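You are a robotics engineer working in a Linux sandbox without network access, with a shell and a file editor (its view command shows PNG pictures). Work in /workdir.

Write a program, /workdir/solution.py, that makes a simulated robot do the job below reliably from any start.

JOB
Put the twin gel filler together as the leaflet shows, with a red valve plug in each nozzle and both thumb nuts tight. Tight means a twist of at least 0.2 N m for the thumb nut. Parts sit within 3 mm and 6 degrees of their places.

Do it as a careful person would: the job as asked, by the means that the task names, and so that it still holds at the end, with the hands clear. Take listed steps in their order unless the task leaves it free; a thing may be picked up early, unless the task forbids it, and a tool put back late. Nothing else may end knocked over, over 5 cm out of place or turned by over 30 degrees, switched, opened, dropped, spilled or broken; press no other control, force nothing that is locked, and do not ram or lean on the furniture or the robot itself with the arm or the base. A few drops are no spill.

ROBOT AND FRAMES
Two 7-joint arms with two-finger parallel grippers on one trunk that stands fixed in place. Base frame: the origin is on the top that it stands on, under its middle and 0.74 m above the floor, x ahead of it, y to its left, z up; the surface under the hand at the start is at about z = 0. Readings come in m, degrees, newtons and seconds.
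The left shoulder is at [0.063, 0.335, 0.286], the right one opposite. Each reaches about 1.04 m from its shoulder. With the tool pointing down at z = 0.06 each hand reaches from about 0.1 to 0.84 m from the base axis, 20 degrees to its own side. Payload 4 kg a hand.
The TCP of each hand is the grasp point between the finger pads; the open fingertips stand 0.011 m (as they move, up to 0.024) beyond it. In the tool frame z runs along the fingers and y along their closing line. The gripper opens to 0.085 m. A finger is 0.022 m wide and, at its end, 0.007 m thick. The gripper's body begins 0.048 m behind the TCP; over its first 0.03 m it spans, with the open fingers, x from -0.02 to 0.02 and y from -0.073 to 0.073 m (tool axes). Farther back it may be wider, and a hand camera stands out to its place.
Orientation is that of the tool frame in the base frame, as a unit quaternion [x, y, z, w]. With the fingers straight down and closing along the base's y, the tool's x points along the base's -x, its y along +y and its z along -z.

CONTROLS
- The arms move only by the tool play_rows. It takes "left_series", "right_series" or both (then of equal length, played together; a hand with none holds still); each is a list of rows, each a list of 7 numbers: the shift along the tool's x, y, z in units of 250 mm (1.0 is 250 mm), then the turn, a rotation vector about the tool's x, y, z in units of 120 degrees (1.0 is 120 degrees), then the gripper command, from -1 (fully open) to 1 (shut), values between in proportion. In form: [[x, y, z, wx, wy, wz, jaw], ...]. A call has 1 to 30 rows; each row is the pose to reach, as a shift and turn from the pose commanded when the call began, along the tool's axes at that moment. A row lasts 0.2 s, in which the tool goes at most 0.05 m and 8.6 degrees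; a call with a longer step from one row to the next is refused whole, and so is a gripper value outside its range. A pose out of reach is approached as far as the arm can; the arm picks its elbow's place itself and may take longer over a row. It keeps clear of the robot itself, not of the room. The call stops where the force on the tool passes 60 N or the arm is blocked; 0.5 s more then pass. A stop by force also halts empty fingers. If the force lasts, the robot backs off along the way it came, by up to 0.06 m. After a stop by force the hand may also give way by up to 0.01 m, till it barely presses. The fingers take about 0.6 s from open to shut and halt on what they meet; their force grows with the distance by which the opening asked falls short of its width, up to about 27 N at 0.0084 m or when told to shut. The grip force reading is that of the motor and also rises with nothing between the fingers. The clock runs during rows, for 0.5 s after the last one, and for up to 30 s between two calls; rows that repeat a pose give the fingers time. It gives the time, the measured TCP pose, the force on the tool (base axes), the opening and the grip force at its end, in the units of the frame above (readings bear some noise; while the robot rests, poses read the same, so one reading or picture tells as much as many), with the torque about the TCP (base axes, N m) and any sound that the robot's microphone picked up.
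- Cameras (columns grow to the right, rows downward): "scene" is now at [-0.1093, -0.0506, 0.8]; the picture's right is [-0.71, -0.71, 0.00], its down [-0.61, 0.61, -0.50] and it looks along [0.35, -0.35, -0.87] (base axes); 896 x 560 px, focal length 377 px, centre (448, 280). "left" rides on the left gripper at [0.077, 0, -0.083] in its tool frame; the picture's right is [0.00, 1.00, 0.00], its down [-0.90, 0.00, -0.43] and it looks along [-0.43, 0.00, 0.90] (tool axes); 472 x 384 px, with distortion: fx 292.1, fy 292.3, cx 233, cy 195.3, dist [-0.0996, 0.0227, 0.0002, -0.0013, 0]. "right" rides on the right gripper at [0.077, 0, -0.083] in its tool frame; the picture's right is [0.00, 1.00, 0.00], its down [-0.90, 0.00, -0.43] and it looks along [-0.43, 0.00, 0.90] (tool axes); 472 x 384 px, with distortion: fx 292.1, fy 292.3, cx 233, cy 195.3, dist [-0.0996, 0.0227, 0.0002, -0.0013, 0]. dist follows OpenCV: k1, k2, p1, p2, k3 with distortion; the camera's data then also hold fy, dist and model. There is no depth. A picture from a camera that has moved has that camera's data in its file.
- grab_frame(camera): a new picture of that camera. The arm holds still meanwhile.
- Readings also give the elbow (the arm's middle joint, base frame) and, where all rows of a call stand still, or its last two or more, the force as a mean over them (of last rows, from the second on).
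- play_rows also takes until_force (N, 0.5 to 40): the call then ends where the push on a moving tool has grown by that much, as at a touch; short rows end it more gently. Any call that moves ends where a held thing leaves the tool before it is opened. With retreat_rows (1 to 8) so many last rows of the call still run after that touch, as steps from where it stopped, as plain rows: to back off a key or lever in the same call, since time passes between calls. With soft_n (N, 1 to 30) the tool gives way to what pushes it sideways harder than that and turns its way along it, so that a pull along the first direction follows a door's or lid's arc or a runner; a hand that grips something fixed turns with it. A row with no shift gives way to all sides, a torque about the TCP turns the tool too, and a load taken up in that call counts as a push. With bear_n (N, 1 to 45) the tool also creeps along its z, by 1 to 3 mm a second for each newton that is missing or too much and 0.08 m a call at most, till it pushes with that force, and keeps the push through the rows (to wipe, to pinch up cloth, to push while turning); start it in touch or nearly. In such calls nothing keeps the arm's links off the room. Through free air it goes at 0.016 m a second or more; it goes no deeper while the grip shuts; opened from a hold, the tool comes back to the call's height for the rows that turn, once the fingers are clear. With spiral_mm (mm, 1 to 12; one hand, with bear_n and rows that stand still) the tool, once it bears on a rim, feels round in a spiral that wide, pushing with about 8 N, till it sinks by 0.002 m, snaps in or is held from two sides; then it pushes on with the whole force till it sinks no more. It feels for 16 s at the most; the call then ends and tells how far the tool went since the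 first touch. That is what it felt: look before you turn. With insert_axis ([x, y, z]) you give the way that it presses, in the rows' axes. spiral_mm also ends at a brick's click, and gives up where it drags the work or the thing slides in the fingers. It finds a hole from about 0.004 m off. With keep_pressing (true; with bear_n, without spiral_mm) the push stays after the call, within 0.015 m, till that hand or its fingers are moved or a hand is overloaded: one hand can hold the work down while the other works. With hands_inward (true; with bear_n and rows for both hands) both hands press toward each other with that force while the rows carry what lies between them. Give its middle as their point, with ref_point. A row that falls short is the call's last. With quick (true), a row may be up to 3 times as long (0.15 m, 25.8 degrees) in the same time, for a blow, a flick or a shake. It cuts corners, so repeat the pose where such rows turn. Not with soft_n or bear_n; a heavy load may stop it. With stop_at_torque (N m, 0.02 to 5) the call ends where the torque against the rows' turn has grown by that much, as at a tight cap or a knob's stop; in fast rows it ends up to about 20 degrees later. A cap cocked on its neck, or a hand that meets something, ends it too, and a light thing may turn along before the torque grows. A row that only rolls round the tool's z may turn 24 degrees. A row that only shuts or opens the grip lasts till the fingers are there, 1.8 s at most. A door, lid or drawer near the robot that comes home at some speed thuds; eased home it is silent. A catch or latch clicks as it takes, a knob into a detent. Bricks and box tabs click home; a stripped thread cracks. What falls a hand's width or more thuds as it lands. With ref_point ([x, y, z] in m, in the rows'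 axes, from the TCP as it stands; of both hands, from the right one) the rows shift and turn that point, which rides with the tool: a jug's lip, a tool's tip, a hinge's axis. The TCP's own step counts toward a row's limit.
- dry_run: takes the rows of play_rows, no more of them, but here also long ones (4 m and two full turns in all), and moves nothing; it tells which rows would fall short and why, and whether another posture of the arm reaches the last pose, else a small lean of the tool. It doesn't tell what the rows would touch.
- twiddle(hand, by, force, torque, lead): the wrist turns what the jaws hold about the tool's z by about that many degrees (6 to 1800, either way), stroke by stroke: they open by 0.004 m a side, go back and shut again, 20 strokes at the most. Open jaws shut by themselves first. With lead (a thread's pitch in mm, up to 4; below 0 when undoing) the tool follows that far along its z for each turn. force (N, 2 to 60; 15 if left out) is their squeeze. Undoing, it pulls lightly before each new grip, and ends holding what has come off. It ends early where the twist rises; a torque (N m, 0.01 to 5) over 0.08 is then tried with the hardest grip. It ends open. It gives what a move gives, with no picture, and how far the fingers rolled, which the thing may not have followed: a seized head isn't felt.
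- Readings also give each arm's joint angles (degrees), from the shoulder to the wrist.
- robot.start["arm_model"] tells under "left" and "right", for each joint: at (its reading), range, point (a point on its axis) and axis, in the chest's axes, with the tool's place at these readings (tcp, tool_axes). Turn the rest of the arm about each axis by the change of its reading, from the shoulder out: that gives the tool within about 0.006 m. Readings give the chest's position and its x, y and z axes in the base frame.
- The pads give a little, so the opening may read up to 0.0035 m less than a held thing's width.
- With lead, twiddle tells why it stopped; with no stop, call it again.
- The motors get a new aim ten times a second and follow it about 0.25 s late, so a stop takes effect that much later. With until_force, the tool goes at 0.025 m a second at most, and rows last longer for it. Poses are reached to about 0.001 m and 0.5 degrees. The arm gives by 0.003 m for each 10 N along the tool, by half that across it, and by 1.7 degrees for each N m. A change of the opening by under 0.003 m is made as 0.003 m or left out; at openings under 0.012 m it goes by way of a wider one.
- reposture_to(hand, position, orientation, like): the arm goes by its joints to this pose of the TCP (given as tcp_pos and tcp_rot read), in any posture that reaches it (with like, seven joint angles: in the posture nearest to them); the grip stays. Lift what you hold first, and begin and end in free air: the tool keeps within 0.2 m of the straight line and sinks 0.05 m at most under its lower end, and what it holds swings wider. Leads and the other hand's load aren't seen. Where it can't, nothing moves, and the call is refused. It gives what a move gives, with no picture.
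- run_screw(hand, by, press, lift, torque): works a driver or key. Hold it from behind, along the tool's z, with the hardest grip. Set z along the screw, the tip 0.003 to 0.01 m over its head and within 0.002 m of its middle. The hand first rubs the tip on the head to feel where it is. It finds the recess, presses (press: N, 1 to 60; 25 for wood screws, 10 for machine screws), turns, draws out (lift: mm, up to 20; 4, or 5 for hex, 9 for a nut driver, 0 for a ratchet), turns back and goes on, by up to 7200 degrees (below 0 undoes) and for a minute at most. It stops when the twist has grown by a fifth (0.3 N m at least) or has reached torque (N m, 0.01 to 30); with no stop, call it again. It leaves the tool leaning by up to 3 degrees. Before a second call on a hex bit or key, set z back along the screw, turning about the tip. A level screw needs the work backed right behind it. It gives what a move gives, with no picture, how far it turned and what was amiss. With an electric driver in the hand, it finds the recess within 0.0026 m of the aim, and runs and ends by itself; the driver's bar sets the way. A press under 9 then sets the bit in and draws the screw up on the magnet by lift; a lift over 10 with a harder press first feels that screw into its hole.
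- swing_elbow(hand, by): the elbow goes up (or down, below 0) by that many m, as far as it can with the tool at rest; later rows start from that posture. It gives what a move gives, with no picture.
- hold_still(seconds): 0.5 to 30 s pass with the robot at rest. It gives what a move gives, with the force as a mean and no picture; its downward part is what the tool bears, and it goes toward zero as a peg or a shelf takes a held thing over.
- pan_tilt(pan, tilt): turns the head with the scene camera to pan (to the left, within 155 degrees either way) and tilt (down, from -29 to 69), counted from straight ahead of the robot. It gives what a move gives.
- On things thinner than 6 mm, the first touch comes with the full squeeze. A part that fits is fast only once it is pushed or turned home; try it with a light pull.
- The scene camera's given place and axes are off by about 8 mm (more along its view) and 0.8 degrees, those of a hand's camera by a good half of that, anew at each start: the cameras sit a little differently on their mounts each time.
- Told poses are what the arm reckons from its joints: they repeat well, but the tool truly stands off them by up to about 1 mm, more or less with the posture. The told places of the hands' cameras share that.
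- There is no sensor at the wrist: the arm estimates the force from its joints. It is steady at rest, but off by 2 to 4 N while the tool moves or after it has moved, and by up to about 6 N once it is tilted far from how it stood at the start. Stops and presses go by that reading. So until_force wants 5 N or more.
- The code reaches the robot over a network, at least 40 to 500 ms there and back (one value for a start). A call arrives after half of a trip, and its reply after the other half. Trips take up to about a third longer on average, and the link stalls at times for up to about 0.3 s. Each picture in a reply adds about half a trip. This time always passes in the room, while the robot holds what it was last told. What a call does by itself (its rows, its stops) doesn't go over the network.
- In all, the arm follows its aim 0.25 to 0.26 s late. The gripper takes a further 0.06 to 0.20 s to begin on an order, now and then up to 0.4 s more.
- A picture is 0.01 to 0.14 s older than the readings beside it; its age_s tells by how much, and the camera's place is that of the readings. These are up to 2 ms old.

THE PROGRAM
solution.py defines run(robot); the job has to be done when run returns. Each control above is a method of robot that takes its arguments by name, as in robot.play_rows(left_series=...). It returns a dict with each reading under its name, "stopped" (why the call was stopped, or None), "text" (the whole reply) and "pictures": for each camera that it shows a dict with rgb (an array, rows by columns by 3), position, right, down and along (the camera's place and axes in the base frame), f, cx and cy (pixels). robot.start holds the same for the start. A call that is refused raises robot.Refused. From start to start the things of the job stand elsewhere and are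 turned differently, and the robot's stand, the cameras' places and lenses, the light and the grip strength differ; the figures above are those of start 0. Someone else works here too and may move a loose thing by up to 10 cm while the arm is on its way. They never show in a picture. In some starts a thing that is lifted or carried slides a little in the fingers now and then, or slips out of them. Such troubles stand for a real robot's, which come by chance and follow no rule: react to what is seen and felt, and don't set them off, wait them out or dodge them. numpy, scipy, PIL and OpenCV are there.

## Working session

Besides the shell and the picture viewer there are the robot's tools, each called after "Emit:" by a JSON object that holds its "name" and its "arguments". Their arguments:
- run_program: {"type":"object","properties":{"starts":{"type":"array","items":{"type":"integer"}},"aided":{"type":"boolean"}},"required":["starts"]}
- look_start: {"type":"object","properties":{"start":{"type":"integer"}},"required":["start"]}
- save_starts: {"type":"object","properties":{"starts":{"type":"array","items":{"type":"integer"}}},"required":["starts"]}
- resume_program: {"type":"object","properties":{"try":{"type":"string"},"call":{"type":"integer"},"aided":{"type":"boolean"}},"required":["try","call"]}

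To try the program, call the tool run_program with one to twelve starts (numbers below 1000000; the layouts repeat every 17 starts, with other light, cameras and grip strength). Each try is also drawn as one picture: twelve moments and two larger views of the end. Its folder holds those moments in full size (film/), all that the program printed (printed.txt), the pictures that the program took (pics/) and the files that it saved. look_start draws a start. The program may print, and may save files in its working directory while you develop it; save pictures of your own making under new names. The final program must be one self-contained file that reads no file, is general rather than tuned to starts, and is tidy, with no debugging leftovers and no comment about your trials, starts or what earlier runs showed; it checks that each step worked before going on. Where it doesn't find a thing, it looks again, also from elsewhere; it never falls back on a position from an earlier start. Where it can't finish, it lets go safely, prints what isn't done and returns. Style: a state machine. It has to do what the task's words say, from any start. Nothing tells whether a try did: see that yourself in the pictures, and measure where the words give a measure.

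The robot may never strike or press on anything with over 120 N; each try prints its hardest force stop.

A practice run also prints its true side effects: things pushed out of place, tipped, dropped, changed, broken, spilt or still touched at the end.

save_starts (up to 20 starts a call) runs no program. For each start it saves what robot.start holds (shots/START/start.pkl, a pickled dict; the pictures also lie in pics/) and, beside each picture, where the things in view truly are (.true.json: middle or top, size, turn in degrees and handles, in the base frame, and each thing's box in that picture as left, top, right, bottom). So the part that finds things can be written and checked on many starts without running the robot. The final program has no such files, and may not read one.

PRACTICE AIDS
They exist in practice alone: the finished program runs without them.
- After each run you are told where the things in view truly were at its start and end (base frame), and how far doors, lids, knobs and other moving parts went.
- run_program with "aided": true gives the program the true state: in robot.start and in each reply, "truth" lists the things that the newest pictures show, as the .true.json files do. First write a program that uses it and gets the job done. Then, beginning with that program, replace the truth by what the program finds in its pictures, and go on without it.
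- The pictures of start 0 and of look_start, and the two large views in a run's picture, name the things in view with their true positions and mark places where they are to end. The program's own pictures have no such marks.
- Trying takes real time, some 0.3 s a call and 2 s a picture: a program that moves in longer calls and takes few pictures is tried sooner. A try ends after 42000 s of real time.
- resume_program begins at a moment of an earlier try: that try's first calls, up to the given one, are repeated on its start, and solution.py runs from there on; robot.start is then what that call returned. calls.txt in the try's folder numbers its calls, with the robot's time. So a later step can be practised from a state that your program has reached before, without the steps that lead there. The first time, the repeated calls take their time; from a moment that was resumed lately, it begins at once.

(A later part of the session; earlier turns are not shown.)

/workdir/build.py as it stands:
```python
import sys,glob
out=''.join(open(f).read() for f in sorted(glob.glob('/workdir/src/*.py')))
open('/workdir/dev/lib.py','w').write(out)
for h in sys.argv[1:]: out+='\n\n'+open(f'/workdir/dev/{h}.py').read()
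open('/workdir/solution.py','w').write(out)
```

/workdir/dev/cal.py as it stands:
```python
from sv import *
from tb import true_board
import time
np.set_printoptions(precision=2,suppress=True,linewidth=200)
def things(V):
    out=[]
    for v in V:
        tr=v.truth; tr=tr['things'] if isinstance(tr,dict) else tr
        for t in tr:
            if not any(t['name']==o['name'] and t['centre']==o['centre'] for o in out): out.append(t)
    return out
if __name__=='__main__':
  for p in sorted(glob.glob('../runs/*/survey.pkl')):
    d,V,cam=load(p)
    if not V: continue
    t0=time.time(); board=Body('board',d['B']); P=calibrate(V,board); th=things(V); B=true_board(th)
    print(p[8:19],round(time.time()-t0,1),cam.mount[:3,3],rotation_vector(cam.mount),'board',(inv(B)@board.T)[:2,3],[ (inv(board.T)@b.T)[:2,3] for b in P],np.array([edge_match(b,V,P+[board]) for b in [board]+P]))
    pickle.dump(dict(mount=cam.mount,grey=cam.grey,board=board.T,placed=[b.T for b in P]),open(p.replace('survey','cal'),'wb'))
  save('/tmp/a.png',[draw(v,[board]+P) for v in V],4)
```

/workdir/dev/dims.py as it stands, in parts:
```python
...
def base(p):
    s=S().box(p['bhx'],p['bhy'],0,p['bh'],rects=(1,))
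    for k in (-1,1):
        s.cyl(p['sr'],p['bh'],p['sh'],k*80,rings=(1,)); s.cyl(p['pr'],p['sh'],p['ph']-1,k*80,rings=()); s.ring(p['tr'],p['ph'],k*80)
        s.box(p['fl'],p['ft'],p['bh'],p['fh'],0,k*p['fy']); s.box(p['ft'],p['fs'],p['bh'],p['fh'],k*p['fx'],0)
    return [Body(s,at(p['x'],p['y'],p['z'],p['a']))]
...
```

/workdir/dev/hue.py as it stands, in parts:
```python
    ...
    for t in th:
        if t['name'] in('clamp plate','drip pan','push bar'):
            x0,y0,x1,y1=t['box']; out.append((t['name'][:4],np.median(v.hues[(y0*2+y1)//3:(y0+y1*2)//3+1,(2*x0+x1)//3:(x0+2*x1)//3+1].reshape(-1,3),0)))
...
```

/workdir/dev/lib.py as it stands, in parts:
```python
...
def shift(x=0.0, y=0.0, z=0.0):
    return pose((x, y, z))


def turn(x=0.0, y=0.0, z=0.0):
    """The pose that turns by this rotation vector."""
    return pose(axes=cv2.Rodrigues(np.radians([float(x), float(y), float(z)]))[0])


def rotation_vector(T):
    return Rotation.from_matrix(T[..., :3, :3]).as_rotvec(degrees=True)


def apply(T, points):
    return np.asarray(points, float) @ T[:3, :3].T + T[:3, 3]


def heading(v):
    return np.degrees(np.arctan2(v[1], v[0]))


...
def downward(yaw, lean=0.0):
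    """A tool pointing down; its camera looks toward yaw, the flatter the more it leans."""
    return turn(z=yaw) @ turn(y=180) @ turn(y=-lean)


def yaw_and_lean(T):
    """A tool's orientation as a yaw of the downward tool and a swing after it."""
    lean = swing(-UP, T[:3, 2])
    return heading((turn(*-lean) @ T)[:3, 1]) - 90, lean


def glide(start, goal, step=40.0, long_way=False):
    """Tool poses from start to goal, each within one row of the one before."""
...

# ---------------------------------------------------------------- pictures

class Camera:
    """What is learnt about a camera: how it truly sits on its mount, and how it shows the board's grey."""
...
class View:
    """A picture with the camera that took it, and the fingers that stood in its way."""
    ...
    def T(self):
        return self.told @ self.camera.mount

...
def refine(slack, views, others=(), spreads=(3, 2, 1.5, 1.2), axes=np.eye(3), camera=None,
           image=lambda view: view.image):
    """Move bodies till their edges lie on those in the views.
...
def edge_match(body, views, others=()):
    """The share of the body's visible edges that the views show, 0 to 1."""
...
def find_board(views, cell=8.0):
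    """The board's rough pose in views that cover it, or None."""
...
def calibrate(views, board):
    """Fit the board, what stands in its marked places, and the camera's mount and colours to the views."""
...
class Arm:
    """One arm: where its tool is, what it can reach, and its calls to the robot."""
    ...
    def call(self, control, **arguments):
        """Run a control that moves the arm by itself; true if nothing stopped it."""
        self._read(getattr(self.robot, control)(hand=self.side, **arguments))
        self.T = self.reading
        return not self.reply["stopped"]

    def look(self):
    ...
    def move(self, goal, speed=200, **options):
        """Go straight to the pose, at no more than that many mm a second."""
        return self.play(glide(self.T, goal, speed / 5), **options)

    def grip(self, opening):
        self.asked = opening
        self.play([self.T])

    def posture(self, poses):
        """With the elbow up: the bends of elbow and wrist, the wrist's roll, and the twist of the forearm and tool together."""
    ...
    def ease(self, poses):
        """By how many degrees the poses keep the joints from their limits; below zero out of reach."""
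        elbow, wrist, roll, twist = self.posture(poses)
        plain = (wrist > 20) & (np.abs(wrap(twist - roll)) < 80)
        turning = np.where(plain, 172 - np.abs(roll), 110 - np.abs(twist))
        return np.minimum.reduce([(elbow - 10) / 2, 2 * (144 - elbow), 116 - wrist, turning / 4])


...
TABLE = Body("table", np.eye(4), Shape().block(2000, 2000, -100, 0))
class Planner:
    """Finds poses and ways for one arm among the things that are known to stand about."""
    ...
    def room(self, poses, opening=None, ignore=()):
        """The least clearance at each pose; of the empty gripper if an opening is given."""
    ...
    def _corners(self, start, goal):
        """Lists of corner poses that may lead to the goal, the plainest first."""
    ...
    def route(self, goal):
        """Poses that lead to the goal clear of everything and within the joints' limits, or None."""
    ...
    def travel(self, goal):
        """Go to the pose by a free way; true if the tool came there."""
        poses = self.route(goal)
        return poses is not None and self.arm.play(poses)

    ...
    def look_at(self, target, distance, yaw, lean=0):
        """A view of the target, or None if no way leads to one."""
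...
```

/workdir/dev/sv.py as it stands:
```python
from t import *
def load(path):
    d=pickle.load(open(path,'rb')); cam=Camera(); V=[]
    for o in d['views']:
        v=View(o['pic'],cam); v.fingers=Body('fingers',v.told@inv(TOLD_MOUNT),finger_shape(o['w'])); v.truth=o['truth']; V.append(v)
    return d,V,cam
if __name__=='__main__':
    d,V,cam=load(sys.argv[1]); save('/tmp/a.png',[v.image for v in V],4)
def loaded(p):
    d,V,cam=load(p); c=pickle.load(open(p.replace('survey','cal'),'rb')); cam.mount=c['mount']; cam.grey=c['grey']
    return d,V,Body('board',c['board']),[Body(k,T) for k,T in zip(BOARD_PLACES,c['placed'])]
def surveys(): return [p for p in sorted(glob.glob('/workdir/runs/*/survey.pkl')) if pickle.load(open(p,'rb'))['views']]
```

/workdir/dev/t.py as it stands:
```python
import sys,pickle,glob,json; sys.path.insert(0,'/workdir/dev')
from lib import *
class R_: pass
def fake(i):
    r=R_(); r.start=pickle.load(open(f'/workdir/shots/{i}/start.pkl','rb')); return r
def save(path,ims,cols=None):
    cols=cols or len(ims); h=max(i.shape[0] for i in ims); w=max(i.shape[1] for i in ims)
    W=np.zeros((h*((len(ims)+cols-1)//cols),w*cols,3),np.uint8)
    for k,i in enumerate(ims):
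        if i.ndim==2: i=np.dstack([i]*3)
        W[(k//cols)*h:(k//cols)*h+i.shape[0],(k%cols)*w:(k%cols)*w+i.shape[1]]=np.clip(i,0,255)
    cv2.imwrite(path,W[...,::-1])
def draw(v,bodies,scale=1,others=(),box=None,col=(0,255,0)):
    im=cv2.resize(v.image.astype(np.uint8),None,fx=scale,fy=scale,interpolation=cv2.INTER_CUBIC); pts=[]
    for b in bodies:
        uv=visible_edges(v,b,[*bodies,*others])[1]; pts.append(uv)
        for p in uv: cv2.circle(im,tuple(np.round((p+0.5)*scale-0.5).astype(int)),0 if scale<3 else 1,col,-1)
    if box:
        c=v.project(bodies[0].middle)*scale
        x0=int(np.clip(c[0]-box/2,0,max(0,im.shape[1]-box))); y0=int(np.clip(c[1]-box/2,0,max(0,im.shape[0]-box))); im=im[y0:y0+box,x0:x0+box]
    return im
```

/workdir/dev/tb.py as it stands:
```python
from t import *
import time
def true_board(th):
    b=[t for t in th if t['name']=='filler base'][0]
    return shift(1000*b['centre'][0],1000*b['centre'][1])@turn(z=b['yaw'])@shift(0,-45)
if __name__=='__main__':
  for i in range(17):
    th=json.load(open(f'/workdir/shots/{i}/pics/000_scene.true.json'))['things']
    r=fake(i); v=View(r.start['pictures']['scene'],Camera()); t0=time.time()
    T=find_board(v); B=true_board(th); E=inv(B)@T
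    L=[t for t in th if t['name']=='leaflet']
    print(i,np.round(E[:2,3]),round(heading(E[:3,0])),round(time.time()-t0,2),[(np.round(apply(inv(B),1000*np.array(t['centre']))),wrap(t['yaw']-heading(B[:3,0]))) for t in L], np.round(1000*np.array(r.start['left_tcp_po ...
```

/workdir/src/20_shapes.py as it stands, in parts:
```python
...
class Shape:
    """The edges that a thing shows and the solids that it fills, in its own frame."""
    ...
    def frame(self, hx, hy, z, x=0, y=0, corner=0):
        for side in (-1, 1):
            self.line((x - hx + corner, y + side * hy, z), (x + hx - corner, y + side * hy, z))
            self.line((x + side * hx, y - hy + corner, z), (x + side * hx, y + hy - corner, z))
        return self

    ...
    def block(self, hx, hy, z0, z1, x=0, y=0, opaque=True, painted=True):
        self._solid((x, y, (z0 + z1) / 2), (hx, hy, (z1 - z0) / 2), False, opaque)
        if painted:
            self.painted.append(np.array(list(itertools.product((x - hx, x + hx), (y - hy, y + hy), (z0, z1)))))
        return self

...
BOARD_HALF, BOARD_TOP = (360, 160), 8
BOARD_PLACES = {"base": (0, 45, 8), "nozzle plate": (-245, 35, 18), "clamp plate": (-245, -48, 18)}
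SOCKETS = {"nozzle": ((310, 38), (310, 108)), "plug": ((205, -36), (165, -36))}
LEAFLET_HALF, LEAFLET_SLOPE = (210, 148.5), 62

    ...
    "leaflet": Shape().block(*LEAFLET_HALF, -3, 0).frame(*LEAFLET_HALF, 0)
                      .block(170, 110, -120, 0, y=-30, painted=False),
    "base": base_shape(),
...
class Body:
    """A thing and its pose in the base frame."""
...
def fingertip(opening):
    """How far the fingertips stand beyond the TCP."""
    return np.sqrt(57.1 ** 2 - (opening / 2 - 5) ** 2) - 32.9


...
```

View /tmp/a.png

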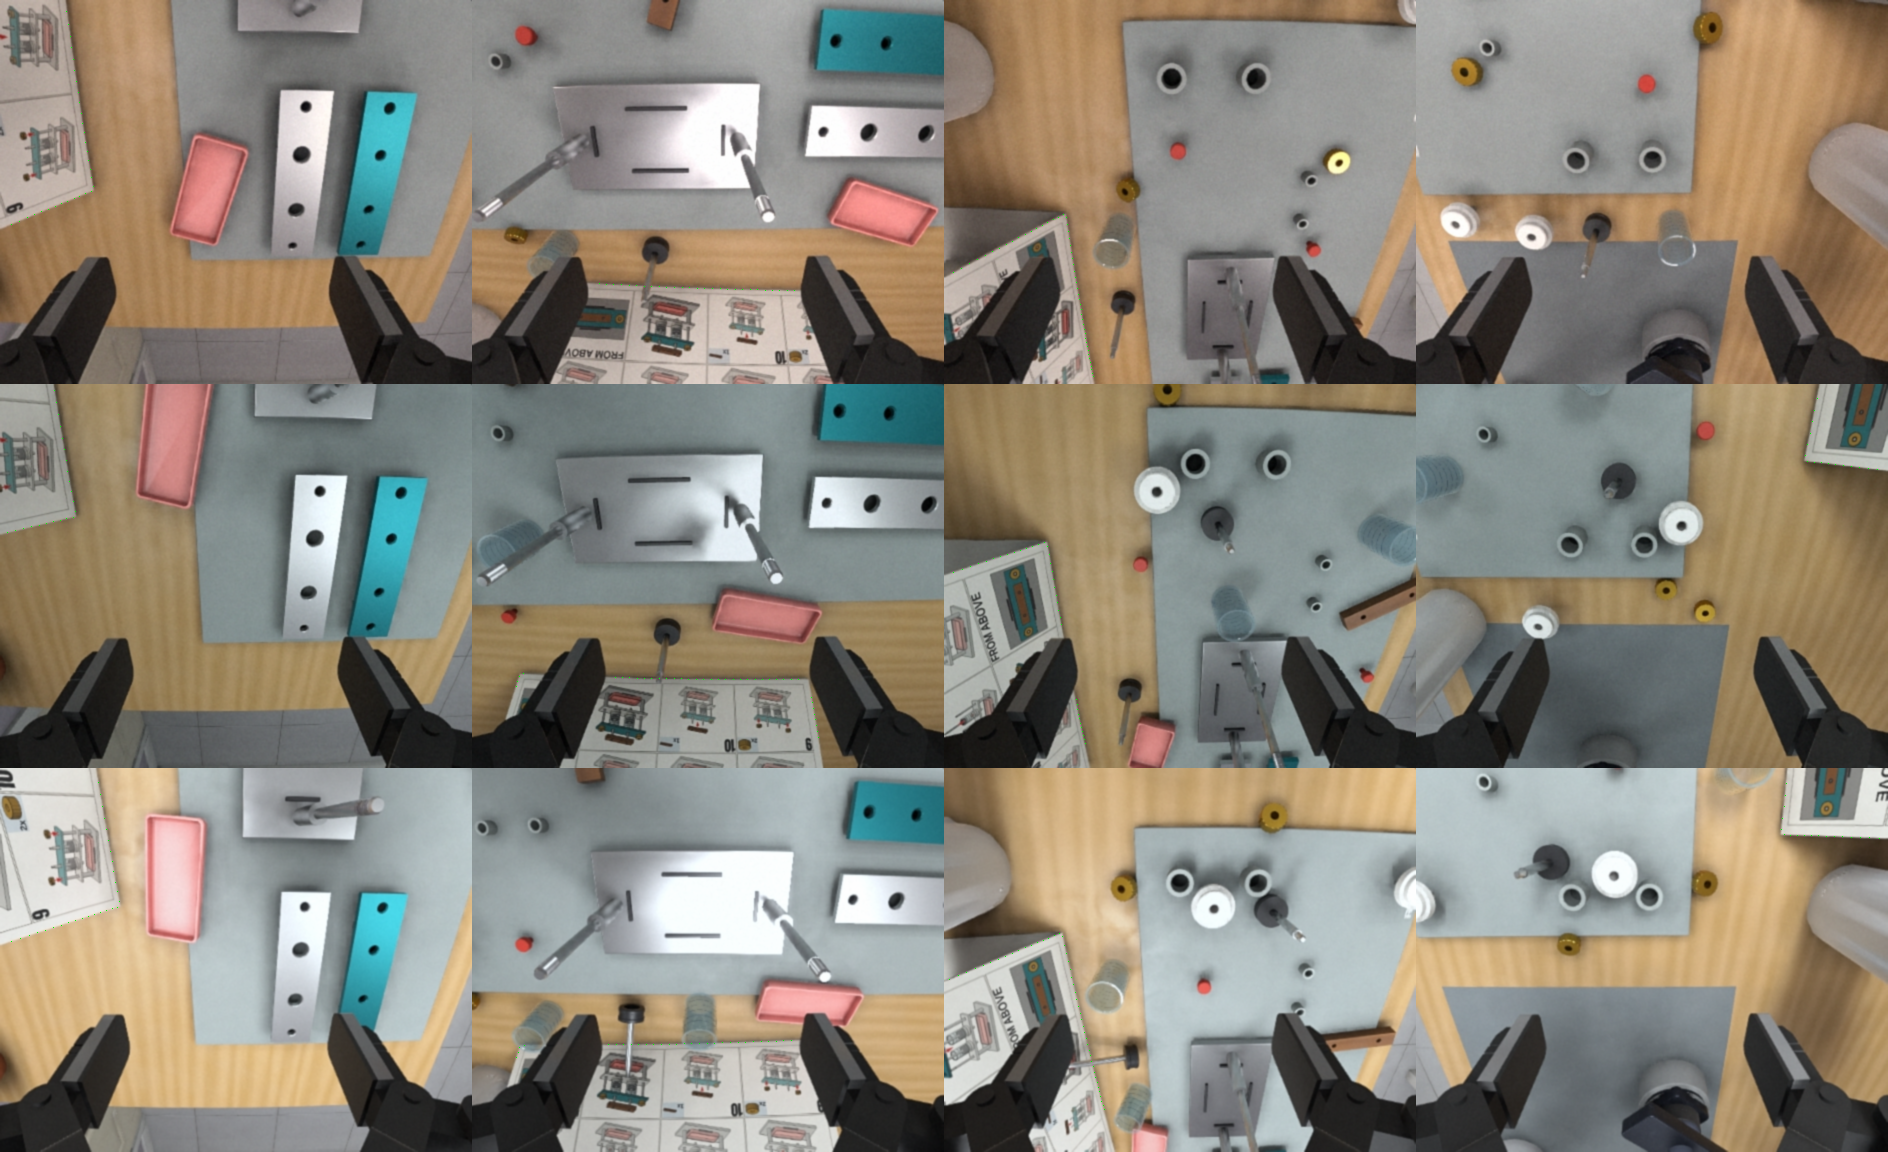

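```bash
cd /workdir && python3 - <<'E'
s=open('src/20_shapes.py').read()
s=s.replace('((310, 38), (310, 108)), "plug": ((205, -36), (165, -36))','((310, 38), (310, 113)), "plug": ((205, -36), (150, -36))')
s=s.replace("LEAFLET_HALF, LEAFLET_SLOPE = (210, 148.5), 62","LEAFLET_HALF = (210, 148.5)\nLEAFLET_FACE = shift(z=5.4) @ turn(x=60) @ shift(y=LEAFLET_HALF[1])    # from the middle of its foot")
s=s.replace(".block(170, 110, -120, 0, y=-30, painted=False)",".block(208, 110, -120, -1, y=-30, painted=False)")
open('src/20_shapes.py','w').write(s)
E
cat > src/65_grasps.py <<'E'
# ---------------------------------------------------------------- grasps

@dataclass
class Hold:
    """A place where the pads can take a part: its width, its point in the part, and how far the tips pass that."""
    width: float
    point: tuple
    depth: float

    def tool(self, yaw, lean, aside=0):
        """The tool's pose in the part's frame."""
        return shift(*self.point) @ downward(yaw, lean) @ shift(aside, 0, self.depth - fingertip(self.width))


HOLDS = {
    "pan": [Hold(2.5, (0, y, 12), 6) for y in (-27.75, 27.75)],
    "nozzle plate": [Hold(50, (0, 0, 4), 4)],
    "nozzle": [Hold(42, (0, 0, 32), 3.5)],
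    "plug": [Hold(16, (0, 0, 17), 3.5)],
    "barrel": [Hold(40, (0, 0, 44), 10)],
    "piston": [Hold(8, (0, 0, 62), 10)],
    "clamp plate": [Hold(50, (0, 0, 4), 3)],
    "nut": [Hold(25, (0, 0, 8), 4)],
    "bar": [Hold(22, (0, 0, 8), 5)],
}
ROUND = {"nozzle", "plug", "barrel", "piston", "nut"}


E
cat > dev/h_mech.py <<'E'
import pickle, time, os
np.set_printoptions(precision=1, suppress=True, linewidth=200)
SURVEY = [(-260, 110, 180), (-260, -80, 0), (-30, -80, 180), (-30, 120, 90), (190, 120, 180), (190, -80, 0), (380, -80, 0), (380, 110, 0)]
NAMES = {'drip pan': 'pan', 'valve plug': 'plug', 'push bar': 'bar', 'thumb nut': 'nut'}
STEPS = [('pan', 0, 12, 10), ('nozzle plate', 0, 72, 96), ('nozzle', -32, 53, 27), ('nozzle', 32, 53, 27), ('plug', -32, 82, 12), ('plug', 32, 82, 12),
         ('barrel', -32, 88, 14), ('barrel', 32, 88, 14), ('piston', -32, 102, 42), ('piston', 32, 102, 42), ('clamp plate', 0, 144, 53), ('nut', -80, 152, 16), ('nut', 80, 152, 16), ('bar', 0, 185, 12)]
class Spy:
    def __init__(s, robot): s.robot = robot; s.n = 0; s.truth = None
    def __getattr__(s, k): return getattr(s.robot, k)
    def grab_frame(s, camera):
        o = s.robot.grab_frame(camera=camera); s.truth = o.get('truth'); s.pic = o['pictures'][camera]; return o
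def tr(spy, kind, near):
    L = [t for t in (spy.truth or []) if NAMES.get(t['name'], t['name']) == kind]
    return min(L, key=lambda t: norm(1000 * np.array(t['centre']) - near)) if L else None
def run(robot):
    spy = Spy(robot)
    B = find_board([View(robot.start["pictures"]["scene"], Camera())])
    arm, idle = sorted((Arm(spy, s) for s in ("left", "right")), key=lambda a: norm(a.shoulder[:2] - B[:2, 3]))
    idle.move(shift(*(idle.shoulder[:2] + (200, 0)), 380) @ downward(yaw_and_lean(idle.T)[0] - heading(idle.T[:3, 3] - idle.shoulder)))
    arm.move(shift(z=max(0, 320 - arm.T[2, 3])) @ arm.T)
    plan = Planner(arm); board = Body("board", B)
    plan.things += [board, Body("zone", B @ shift(0, 45), Shape().block(130, 70, 0, 176, opaque=False)),
                    Body("zone", B, Shape().block(500, 260, 0, 105, opaque=False).block(330, 200, 0, 268, y=440, opaque=False))]
    V = [plan.look_at(apply(B, (x, y, 0)), 350, heading(B[:3, 0]) + yaw) for x, y, yaw in SURVEY]
    placed = calibrate(V, board); base = placed[0]; parts = placed[1:]
    for t in robot.start['truth']:
        kind = NAMES.get(t['name'], t['name']); c = 1000 * np.array(t['centre'])
        if kind == 'leaflet': plan.things = [TABLE, board, Body(kind, shift(*c[:2]) @ turn(z=t['yaw']) @ shift(0, -96) @ LEAFLET_FACE), base]
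        elif kind in HOLDS and 'plate' not in kind:
            b = Body(kind, shift(*c[:2], 1000 * t['foot_top_z'][0]) @ turn(z=t['yaw'])); b.tilted = t['tilt']
            refine({b: (3, 3, 0, 0, 0, 0 if kind in ROUND else 3)}, V); parts.append(b)
    plan.things += parts
    loose = [p for p in parts if not getattr(p, 'tilted', 0)]
    def snap(name):
        v = arm.look(); pickle.dump(dict(pic=spy.pic, truth=spy.truth, w=arm.opening, mount=arm.camera.mount, grey=arm.camera.grey, things=[(b.kind, b.T) for b in plan.things], load=plan.load and plan.load[1]), open(name + '.pkl', 'wb')); return v
    for n, (kind, x, z, lead) in enumerate(STEPS):
        goal = base.T @ shift(x, 0, z); best = None
        for part in [p for p in loose if p.kind == kind]:
            others = [part]
            for hold, lean, yaw in itertools.product(HOLDS[kind], (0,) if kind == 'nut' else (0, 10, -10, 20, -20, 30), range(0, 360, 15) if kind in ROUND else (0, 180)):
                G = hold.tool(yaw, lean); T = part.T @ G; op = min(hold.width + 16, 85); way = [T @ shift(z=-d) for d in (0, 15, 35, 70)]
                e = arm.ease(way).min()
                if e < 2: continue
                r = min(plan.room(way, op, others).min(), plan.room(T, hold.width, others).min())
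                if r < 2: continue
                for spin in ((0 - yaw, 180 - yaw) if kind in ROUND else (0, 180)):
                    P = goal @ turn(z=spin); way = [shift(z=d) @ P @ G for d in (0, lead / 2, lead + 20)]
                    e2 = arm.ease(way).min(); r2 = plan.room(way, hold.width + 6, others).min()
                    s = min(e, e2, 12) + min(r, 12) - abs(lean) + min(r2, 2) * 3
                    if e2 > 1 and r2 > -3 and (best is None or s > best[0]): best = (s, part, hold, G, P, op, (lean, yaw, spin, e, r, e2, r2))
        if best is None: print(kind, 'no plan'); continue
        s, part, hold, G, P, op, info = best; print(n, kind, np.array(info), 't', arm.reply['time'])
        arm.asked = op
        if not plan.travel(part.T @ G @ shift(z=-70)): print('no way'); return
        v = snap(f'{n}_a'); T0 = part.T.copy(); refine({part: (3, 3, 0, 0, 0, 0 if kind in ROUND else 3)}, [v], plan.things)
        print('  relook', part.T[:3, 3] - T0[:3, 3], round(edge_match(part, [v]), 2))
        arm.move(part.T @ G @ shift(z=-20)); ok = arm.move(part.T @ G, until_force=8); arm.grip(0); v = snap(f'{n}_b')
        print('  grip', ok, round(arm.opening, 1), arm.reply[arm.side + '_grasp_force'])
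        loose.remove(part); plan.things.remove(part)
        G = inv(part.T) @ arm.T; part.T = arm.T @ shift(y=-(inv(G) @ shift(*hold.point))[1, 3]) @ inv(G); G = inv(part.T) @ arm.T
        F0 = arm.force; arm.move(shift(z=40) @ arm.T); plan.load = (part.shape, inv(G))
        if not plan.travel(shift(z=lead + 15) @ P @ G): print('no way 2'); return
        for gap in (15, 4):
            v = snap(f'{n}_c{gap}'); part.T = arm.T @ inv(G); T0 = inv(G); B0 = base.T.copy()
            refine({part: (2, 1, 0.3, 1, 2, 0.5)}, [v], plan.things, axes=arm.T[:3, :3]); G = inv(part.T) @ arm.T
            m = Body('base', base.T.copy()); refine({m: (1, 1, 0, 0, 0, 0.3)}, [v], [part] + [b for b in plan.things if b is not base])
            print('  hand', inv(G)[:3, 3] - T0[:3, 3], rotation_vector(inv(T0 @ G)), round(edge_match(part, [v]), 2), 'base', (inv(B0) @ m.T)[:3, 3], round(edge_match(m, [v], [part]), 2))
            Q = m.T @ inv(base.T) @ P
            if kind in ROUND: Q = Q @ turn(z=heading((inv(Q) @ part.T)[:3, 0]))
            arm.move(shift(z=lead + 4) @ Q @ G)
        F0 = arm.force
        for force in (6, 12, 25):
            ok = arm.move(shift(z=-6) @ Q @ G, until_force=force)
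            print('  push', force, ok, (inv(Q) @ arm.reading @ inv(G))[:3, 3], arm.force - F0, arm.reply['text'][:arm.reply['text'].find('time:')][:300].replace('\n', ' '))
            if ok or kind == 'nut' or abs((inv(Q) @ arm.reading @ inv(G))[2, 3]) < 1.5: break
        snap(f'{n}_d')
        if kind == 'nut':
            for k in range(4):
                arm.call('twiddle', by=1800, force=15, torque=0.3, lead=1.25)
                print('  twiddle', (inv(Q) @ arm.reading @ inv(G))[:3, 3], arm.joints, arm.reply['time'], arm.reply['stopped'], arm.reply['text'][:700].replace('\n', ' '))
                snap(f'{n}_t{k}')
                if arm.reply['stopped']: break
        arm.grip(hold.width + 8); plan.load = None; part.T = Q; plan.things.append(part)
        arm.move(shift(z=max(lead, 30) + 15) @ arm.T); v = snap(f'{n}_e'); t = tr(spy, kind, part.middle)
        if t: print('  truth', apply(inv(base.T), 1000 * np.array(t['centre'])), t['tilt'], 1000 * np.array(t['foot_top_z']) - 8)
        print('  base', [(t['centre'], t['yaw'], t['tilt']) for t in spy.truth if t['name'] == 'filler base'])
E
python3 build.py h_mech
```

```text
(no output)
```

Emit:
{"name": "run_program", "arguments": {"starts": [16], "aided": true}}

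```text
start 16: the program ran to its end; ended at 59 s after 23 calls; force stops 0; side effects: none; picture: runs/012_start16/film.png
truly, at the start (base frame, m): drip pan middle [0.657, -0.634, 0.016], turned -42.0 degrees; nozzle plate middle [0.679, -0.516, 0.022], turned 135.0 degrees; nozzle middle [0.255, -0.068, 0.021], turned 113.0 degrees; valve plug middle [0.475, -0.15, 0.018], turned 149.0 degrees; barrel middle [0.369, -0.367, 0.036], turned -23.0 degrees; piston middle [0.281, -0.343, 0.047], turned 59.0 degrees; nozzle middle [0.149, -0.149, 0.021], turned -83.0 degrees; valve plug middle [0.353, -0.003, 0.018], turned -109.0 degrees; barrel middle [0.33, -0.271, 0.036], turned 20.0 degrees; piston middle [0.411, -0.173, 0.055], turned 82.0 degrees; clamp plate middle [0.738, -0.457, 0.022], turned 135.0 degrees; push bar middle [0.545, -0.176, 0.015], turned 55.0 degrees; thumb nut middle [0.396, -0.041, 0.014], turned 11.0 degrees; thumb nut middle [0.306, -0.1, 0.014], turned -1.0 degrees; leaflet middle [0.304, -0.589, 0.133], turned 130.0 degrees; filler base middle [0.499, -0.35, 0.092], turned 135.0 degrees
truly, at the end (base frame, m): drip pan middle [0.657, -0.634, 0.016], turned -42.0 degrees; nozzle plate middle [0.679, -0.516, 0.022], turned 135.0 degrees; nozzle middle [0.255, -0.068, 0.021], turned 113.0 degrees; valve plug middle [0.475, -0.15, 0.018], turned 149.0 degrees; barrel middle [0.369, -0.367, 0.036], turned -23.0 degrees; piston middle [0.281, -0.343, 0.047], turned 59.0 degrees; nozzle middle [0.149, -0.149, 0.021], turned -83.0 degrees; valve plug middle [0.353, -0.003, 0.018], turned -109.0 degrees; barrel middle [0.33, -0.271, 0.036], turned 20.0 degrees; piston middle [0.411, -0.173, 0.055], turned 82.0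 degrees; clamp plate middle [0.738, -0.457, 0.022], turned 135.0 degrees; push bar middle [0.545, -0.176, 0.015], turned 55.0 degrees; thumb nut middle [0.396, -0.041, 0.014], turned 11.0 degrees; thumb nut middle [0.306, -0.1, 0.014], turned -1.0 degrees; leaflet middle [0.304, -0.589, 0.133], turned 130.0 degrees; filler base middle [0.499, -0.35, 0.092], turned 135.0 degrees
0 pan [  0.  180.  180.   18.4   6.   32.9   1.9] t 50.8
no way
```

```bash
cd /workdir/dev && cat > rt.py <<'E'
from t import *
np.set_printoptions(precision=1,suppress=True,linewidth=200)
r=fake(16); arm=Arm(r,'right'); B=shift(530,-318)@turn(z=135)
plan=Planner(arm); plan.things+=[Body('board',B),Body('base',B@shift(0,45,8)),Body('leaflet',shift(304,-589)@turn(z=130)@shift(0,-96)@LEAFLET_FACE)]
arm.T=B@shift(306,110,232)@downward(0)
goal=shift(657,-634,8)@turn(z=-42)@HOLDS['pan'][0].tool(180,0)@shift(z=-70)
print(goal[:3,3],arm.ease([arm.T,goal]),arm.posture([arm.T,goal]),plan.room([arm.T,goal]))
for k,c in enumerate(plan._corners(arm.T,goal)):
    fine=sum((glide(a,b,15) for a,b in zip([arm.T,*c],c)),[])
    if k<20: print([round(x[2,3]) for x in c],arm.ease(fine).min().round(1),plan.room(fine).min().round(1))
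print(plan.route(goal) is None)
E
python3 rt.py; tail -5 ../runs/012_start16/calls.txt | cut -c1-300
```

```text
[ 638.4 -654.6  108.1] [21.4 18.7] (array([125.9,  47.4]), array([58.6, 74. ]), array([-86.4, -13.1]), array([-86.4, -13.1])) [60. 60.]
[108] 18.7 26.0
[232, 138, 108] 17.4 32.5
[232, 168, 108] 15.7 37.9
[232, 198, 108] 13.5 45.2
[232, 228, 108] 10.8 53.5
[258, 258, 108] 7.1 60.0
[288, 288, 108] 0.9 60.0
[318, 318, 108] -5.0 60.0
[348, 348, 108] -5.0 60.0
[378, 378, 108] -6.9 60.0
[408, 408, 108] -9.4 60.0
[232, 260, 108, 108] 18.7 5.9
[232, 260, 160, 108] 16.2 26.9
[232, 260, 260, 108] 6.8 60.0
[232, 260, 108, 108] 18.7 5.9
[232, 260, 160, 108] 16.2 26.9
[232, 260, 260, 108] 6.8 60.0
[260, 260, 108, 108] 18.7 5.9
[260, 260, 160, 108] 16.2 26.9
[260, 260, 260, 108] 6.8 60.0
False
19 48.1 s play_rows
20 48.5 s grab_frame
21 50.8 s play_rows
22 51.2 s grab_frame
23 58.7 s play_rows
```

```bash
cd /workdir && python3 - <<'E'
s=open('dev/h_mech.py').read()
s=s.replace("if not plan.travel(part.T @ G @ shift(z=-70)): print('no way'); return","if not plan.travel(part.T @ G @ shift(z=-70)): print('no way', arm.reply['text'], part.T @ G @ shift(z=-70), arm.T); return")
open('dev/h_mech.py','w').write(s)
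E
python3 build.py h_mech
```

```text
(no output)
```

Emit:
{"name": "run_program", "arguments": {"starts": [16], "aided": true}}

```text
start 16: the program ran to its end; ended at 729 s after 278 calls; force stops 0; side effects: none; picture: runs/013_start16/film.png
truly, at the start (base frame, m): drip pan middle [0.657, -0.634, 0.016], turned -42.0 degrees; nozzle plate middle [0.679, -0.516, 0.022], turned 135.0 degrees; nozzle middle [0.255, -0.068, 0.021], turned 113.0 degrees; valve plug middle [0.475, -0.15, 0.018], turned 149.0 degrees; barrel middle [0.369, -0.367, 0.036], turned -23.0 degrees; piston middle [0.281, -0.343, 0.047], turned 59.0 degrees; nozzle middle [0.149, -0.149, 0.021], turned -83.0 degrees; valve plug middle [0.353, -0.003, 0.018], turned -109.0 degrees; barrel middle [0.33, -0.271, 0.036], turned 20.0 degrees; piston middle [0.411, -0.173, 0.055], turned 82.0 degrees; clamp plate middle [0.738, -0.457, 0.022], turned 135.0 degrees; push bar middle [0.545, -0.176, 0.015], turned 55.0 degrees; thumb nut middle [0.396, -0.041, 0.014], turned 11.0 degrees; thumb nut middle [0.306, -0.1, 0.014], turned -1.0 degrees; leaflet middle [0.304, -0.589, 0.133], turned 130.0 degrees; filler base middle [0.499, -0.35, 0.092], turned 135.0 degrees
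truly, at the end (base frame, m): drip pan middle [0.499, -0.35, 0.028], turned -45.0 degrees; nozzle plate middle [0.499, -0.35, 0.084], turned 135.0 degrees; nozzle middle [0.522, -0.372, 0.083], turned 135.0 degrees; valve plug middle [0.523, -0.372, 0.105], turned 135.0 degrees; barrel middle [0.522, -0.372, 0.124], turned 60.0 degrees; piston middle [0.477, -0.327, 0.154], turned 60.0 degrees; nozzle middle [0.477, -0.328, 0.083], turned 165.0 degrees; valve plug middle [0.477, -0.328, 0.101], turned 135.0 degrees; barrel middle [0.477, -0.328, 0.124], turned 15.0 degrees; piston middle [0.522, -0.372, 0.155], turned 134.0 degrees; clamp plate middle [0.499, -0.35, 0.162], turned 135.0 degrees; push bar middle [0.499, -0.349, 0.197], turned -45.0 degrees; thumb nut middle [0.432, -0.307, 0.18], turned 75.0 degrees; thumb nut middle [0.555, -0.406, 0.164], turned 151.0 degrees; filler base middle [0.499, -0.35, 0.092], turned 135.0 degrees; filler board middle [0.531, -0.318, 0.018], turned 135.0 degrees
3.    64.7 -112.3] 616.2 the twist at the wrist rose to the torque asked for time: 616.2 left_tcp_pos: [0.2637, 0.3336, 0.3801] left_tcp_rot: [-0.367, 0.93, 0.001, 0.001] left_contact_force: [-1.6, -1.0, -0.9] left_mean force: [-1.55, -0.99, -0.93] left_torque: [-0.1, -0.27, 0.18] left_gripper_width: 0.0851 left_grasp_force: 0.1 left_joint angles: [23.5, -16.7, 16.1, 106.1, 4.8, 89.9, 129.0] left_elbow: [-0.047, 0.383, 0.689] right_tcp_pos: [0.555, -0.406, 0.187] right_tcp_rot: [-0.339, 0.941, -0.01, 0.002] right_contact_force: [0.2, 0.0, 3.1] right_mean force: [0.32, 0.05, 3.09] right_torque: [0.16, -0.11, 0.22] right_gripper_width: 0.0395 right_grasp_force: 0.0 right_joint angles: [15.9, 35.1, 39.6, 87.7, -23.0, 64.7, -112.3] right_elbow: [0.2983, -0.2689, 0.6279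] 
  truth [-78.4   0.1 156. ] 0 [150. 162.]
  base [([0.499, -0.35, 0.092], 135.0, 0)]
12 nut [   0.   225.  -225.    39.2    4.    30.2    4.5] t 619.5
  relook [ 0.   0.2 -0. ] 0.88
  grip True 25.2 32.4
  hand [-0.   0.2 -0. ] [ 0.2  0.5 -0. ] 0.82 base [-0.   0.2  0. ] 0.17
  hand [ 0.  0. -0.] [-0.   0.1  0. ] 0.79 base [-0.   0.3 -0. ] 0.18
  push 6 False [ 0.   0.4 15. ] [0.7 0.9 0.9] 
  twiddle [ 0.1 -0.4 24.2] [ 40.   20.8  46.4 105.8 -16.6  62.  -32.1] 696.9 the grip shut on nothing time: 696.9 left_tcp_pos: [0.2637, 0.3336, 0.3801] left_tcp_rot: [-0.367, 0.93, 0.001, 0.001] left_contact_force: [-1.7, -0.7, -0.6] left_mean force: [-1.63, -0.82, -0.72] left_torque: [-0.15, -0.27, 0.21] left_gripper_width: 0.0851 left_grasp_force: 0.0 left_joint angles: [23.5, -16.7, 16.2, 106.1, 4.8, 89.9, 129.0] left_elbow: [-0.047, 0.383, 0.689] right_tcp_pos: [0.4423, -0.2937, 0.2121] right_tcp_rot: [0.924, -0.383, -0.011, 0.006] right_contact_force: [0.9, 0.3, 2.0] right_mean force: [1.33, 0.08, 3.64] right_torque: [0.36, 0.16, -0.02] right_gripper_width: 0.0 right_grasp_force: 21.6 right_joint angles: [40.0, 20.8, 46.4, 105.8, -16.6, 62.0, -32.1] right_elbow: [0.1829, -0.2369, 0.678
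  truth [ 78.6  17.1 172. ] 6 [164. 180.]
  base [([0.499, -0.35, 0.092], 135.0, 0)]
13 bar [  0.  180.  180.   33.8   3.   32.2  21.5] t 700.3
  relook [-0.  -0.1 -0. ] 0.85
  grip True 22.1 31.8
  hand [-0.4  0.2  0. ] [-0.  -0.2 -0.1] 0.92 base [ 0.1  0.2 -0. ] 0.41
  hand [-0.  0.  0.] [-0.1 -0.  -0. ] 0.91 base [ 0.2 -0.1 -0. ] 0.43
  push 6 False [ 0.6  0.4 -3.3] [-0.4  0.8  0.4] 
  push 12 True [ 0.3  0.4 -3.3] [-0.2  0.7  5.4] 
  truth [  1.5  -0.6 189. ] 1 [181. 196.]
  base [([0.499, -0.35, 0.092], 135.0, 0)]
```

```bash
cd /workdir
sed 's/ time: .*//' runs/013_start16/printed.txt | grep -v '^  base' | cut -c1-170
```

```text
0 pan [  0.  180.  180.   18.4   6.   32.9   1.9] t 51.4
  relook [-0.3  0.3  0. ] 0.91
  grip True 2.8 26.8
  hand [-0.1  0.2 -0.1] [ 0.4  0.3 -0. ] 0.73 base [ 0.4  0.1 -0. ] 0.73
  hand [ 0.   0.3 -0. ] [ 0.   0.1 -0.3] 0.69 base [ 0.2  0.4 -0. ] 0.77
  push 6 False [ 0.7  0.5 -0.1] [-1.4  1.9  1.8] 
  truth [ 0.8  0.1 20. ] 0 [12. 28.]
1 nozzle plate [ 0.   0.   0.  21.3 10.  32.2  6.6] t 80.7
  relook [-0.7  0.4  0. ] 0.74
  grip True 50.1 32.2
  hand [-0.1  0.2 -0.2] [-0.3  0.4  0.1] 0.78 base [0. 0. 0.] 0.0
  hand [ 0.   0.  -0.1] [-0.1 -0.  -0. ] 0.79 base [0. 0. 0.] 0.0
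  push 6 False [-0.2  0.3  0.5] [-1.1 -0.6  1. ] 
  truth [ 0.8  0.1 76. ] 0 [72. 80.]
2 nozzle [ 0.   0.   0.  12.9 20.5 32.9  2.5] t 111.7
  relook [-0.4 -0.  -0. ] 0.79
  grip True 42.0 31.6
  hand [-0.5  0.2  0.1] [-0.2 -0.5 -0. ] 0.64 base [ 0.5 -0.1 -0. ] 0.43
  hand [-0.2  0.2  0.1] [-0.2 -0.2 -0. ] 0.58 base [ 0.2  0.1 -0. ] 0.44
  push 6 False [0.5 0.3 0.5] [-1.8 -0.3  2.6] 
  truth [-30.3   0.1  75. ] 0 [54. 95.]
3 nozzle [  10.   330.  -330.     8.7   19.9   33.8    0.6] t 138.4
  relook [-0.2  0.4 -0. ] 0.83
  grip True 41.7 31.2
  hand [-0.7  0.3  0.1] [-0.1 -1.1  0. ] 0.6 base [-0.5  0.3 -0. ] 0.4
  hand [-0.3  0.   0.1] [-0.1 -0.3  0. ] 0.63 base [-0.1  0.2 -0. ] 0.45
  push 6 False [0.1 0.1 1.1] [-1.1  0.3  1.6] 
  truth [33.3  0.1 75. ] 0 [54. 95.]
4 plug [ 0.   0.   0.  29.3 13.5 32.9  2.2] t 168.6
  relook [-0.3 -0.1 -0. ] 0.85
  grip True 15.1 31.7
  hand [-1.1  0.5  0. ] [ 0.  -1.2 -0. ] 0.53 base [ 0.1  0.1 -0. ] 0.47
  hand [ 0.7 -0.1  0. ] [-0.1 -0.3 -0. ] 0.35 base [ 0.1  0.1 -0. ] 0.49
  push 6 False [-0.3 -0.3 10.6] [0.2 0.6 1.1] 
  push 12 False [-0.1 -0.4 10.5] [0.6 0.8 0.5] 
  push 25 False [-0.7 -0.9  4.9] [-3.4  2.2 19.7] 
  truth [-31.   -0.6  97. ] 2 [ 87. 107.]
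5 plug [ 0.   0.   0.  37.3 13.5 31.5  2.2] t 196.4
  relook [ 0.  -0.1 -0. ] 0.83
  grip True 15.1 32.1
  hand [-0.4 -0.2  0. ] [ 0.  -1.8  0. ] 0.58 base [-0.3  0.3 -0. ] 0.33
  hand [0.1 0.1 0. ] [ 0.1 -1.   0. ] 0.73 base [-0.2  0.3 -0. ] 0.34
  push 6 False [-0.4 -0.2 10.9] [-1.   1.8  0.7] 
  push 12 False [-0.5 -0.5 10.5] [-0.7  1.8 -0.3] 
  push 25 False [-1.  -0.8  1.5] [-1.6  1.5 14. ] 
  truth [32.6 -0.6 93. ] 3 [ 83. 104.]
6 barrel [  0.   75.  -75.   12.5  32.2  32.9  27.7] t 228.3
  relook [0.2 0.4 0. ] 0.54
  grip True 40.0 32.1
  hand [-0.  -0.2 -0.1] [ 0.5 -0.1  0. ] 0.52 base [ 0.5  0.1 -0. ] 0.51
  hand [-0.4 -0.  -0.1] [ 0.  -0.4 -0. ] 0.51 base [0.3 0.2 0. ] 0.48
  push 6 False [-0.4 -0.7  0.5] [-1.1  1.6  2.8] 
  truth [-32.5   0.8 116. ] 0 [ 88. 144.]
7 barrel [   0.   120.  -120.    14.2   23.2   31.5   27.6] t 253.8
  relook [-0.3  0.3 -0. ] 0.41
  grip True 39.5 31.7
  hand [-0.1 -0.1 -0.1] [ 0.5 -0.1 -0. ] 0.49 base [-0.1  0.1 -0. ] 0.39
  hand [ 0.1  0.2 -0.1] [-0.2  0.1  0. ] 0.52 base [-0.3  0.1 -0. ] 0.4
  push 6 False [0.  0.5 0.2] [-1.5  0.1  0.2] 
  truth [ 32.6  -0.6 116. ] 0 [ 88. 144.]
8 piston [ 0.   0.   0.  12.4 38.5 32.9 10. ] t 278.0
  relook [-0.1  0.5  0. ] 0.72
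  grip True 8.1 31.7
  hand [-0.2  0.2  0. ] [-0.  -0.9 -0. ] 0.77 base [ 0.1 -0.1  0. ] 0.58
  hand [-0. -0. -0.] [ 0.1 -0.3  0. ] 0.75 base [ 0.3 -0.2  0. ] 0.56
  push 6 False [-0.3 -0.  37.3] [-0.6 -0.5  0.3] 
  push 12 True [-1.  -0.8 -2.2] [-0.9 -2.6  8.1] 
  truth [-30.3  -1.3 147. ] 1 [ 99. 195.]
9 piston [ 10.   75.  -75.   12.5  44.9  33.3   8.3] t 305.5
  relook [-0.5  0.1 -0. ] 0.73
  grip True 8.1 31.7
  hand [-0.7  0.2  0.2] [-0.1 -0.9  0. ] 0.84 base [0.  0.5 0. ] 0.54
  hand [-0.1 -0.   0. ] [ 0.1 -0.1 -0. ] 0.84 base [ 0.3  0.5 -0. ] 0.54
  push 6 False [-0.  -0.6 36.3] [ 0.6  1.8 -1.2] 
  push 12 True [-0.5 -0.8 -3.4] [1.6 1.3 5.2] 
  truth [ 32.6   0.8 146. ] 1 [ 98. 194.]
10 clamp plate [ 0.   0.   0.  12.  11.  32.2 15.2] t 332.6
  relook [-0.5  0.6  0. ] 0.9
  grip True 50.1 32.0
  hand [ 0.1  0.2 -0.2] [-0.1  0.1  0. ] 0.82 base [0. 0. 0.] 0.0
  hand [-0.   0.  -0.1] [-0.1 -0.1  0. ] 0.83 base [0. 0. 0.] 0.0
  push 6 False [-0.2  0.1  0.3] [-2.  -0.7  0.3] 
  truth [  0.8   0.1 148. ] 0 [144. 152.]
11 nut [   0.   240.  -240.    36.     4.    33.8    4.5] t 364.3
  relook [-0.1 -0.   0. ] 0.88
  grip True 26.0 31.4
  hand [-0.2  0.2 -0.1] [-0.1 -0.  -0. ] 0.84 base [-0.3  0.1 -0. ] 0.34
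  hand [ 0.  0. -0.] [-0.1  0.  -0. ] 0.85 base [-0.2  0.2 -0. ] 0.38
  push 6 False [-0.1 -0.2  7.4] [-2.1  0.6  1.6] 
  twiddle [-0.3  0.7  4.8] [  24.2   41.    58.9   87.1  -36.6   72.3 -175.4] 450.9 None
  twiddle [-0.6  0.2  1.5] [  25.7   41.8   60.5   87.6  -37.1   72.  -175.9] 523.6 None
  twiddle [-0.5 -0.4 -0.6] [ 12.2  33.8  33.4  87.6 -19.1  63.6 -90.8] 603.2 None
  twiddle [-1.   0.  -0.6] [  15.9   35.1   39.6   87.7  -23.    64.7 -112.3] 616.2 the twist at the wrist rose to the torque asked for
  truth [-78.4   0.1 156. ] 0 [150. 162.]
12 nut [   0.   225.  -225.    39.2    4.    30.2    4.5] t 619.5
  relook [ 0.   0.2 -0. ] 0.88
  grip True 25.2 32.4
  hand [-0.   0.2 -0. ] [ 0.2  0.5 -0. ] 0.82 base [-0.   0.2  0. ] 0.17
  hand [ 0.  0. -0.] [-0.   0.1  0. ] 0.79 base [-0.   0.3 -0. ] 0.18
  push 6 False [ 0.   0.4 15. ] [0.7 0.9 0.9] 
  twiddle [ 0.1 -0.4 24.2] [ 40.   20.8  46.4 105.8 -16.6  62.  -32.1] 696.9 the grip shut on nothing
  truth [ 78.6  17.1 172. ] 6 [164. 180.]
13 bar [  0.  180.  180.   33.8   3.   32.2  21.5] t 700.3
  relook [-0.  -0.1 -0. ] 0.85
  grip True 22.1 31.8
  hand [-0.4  0.2  0. ] [-0.  -0.2 -0.1] 0.92 base [ 0.1  0.2 -0. ] 0.41
  hand [-0.  0.  0.] [-0.1 -0.  -0. ] 0.91 base [ 0.2 -0.1 -0. ] 0.43
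  push 6 False [ 0.6  0.4 -3.3] [-0.4  0.8  0.4] 
  push 12 True [ 0.3  0.4 -3.3] [-0.2  0.7  5.4] 
  truth [  1.5  -0.6 189. ] 1 [181. 196.]
```

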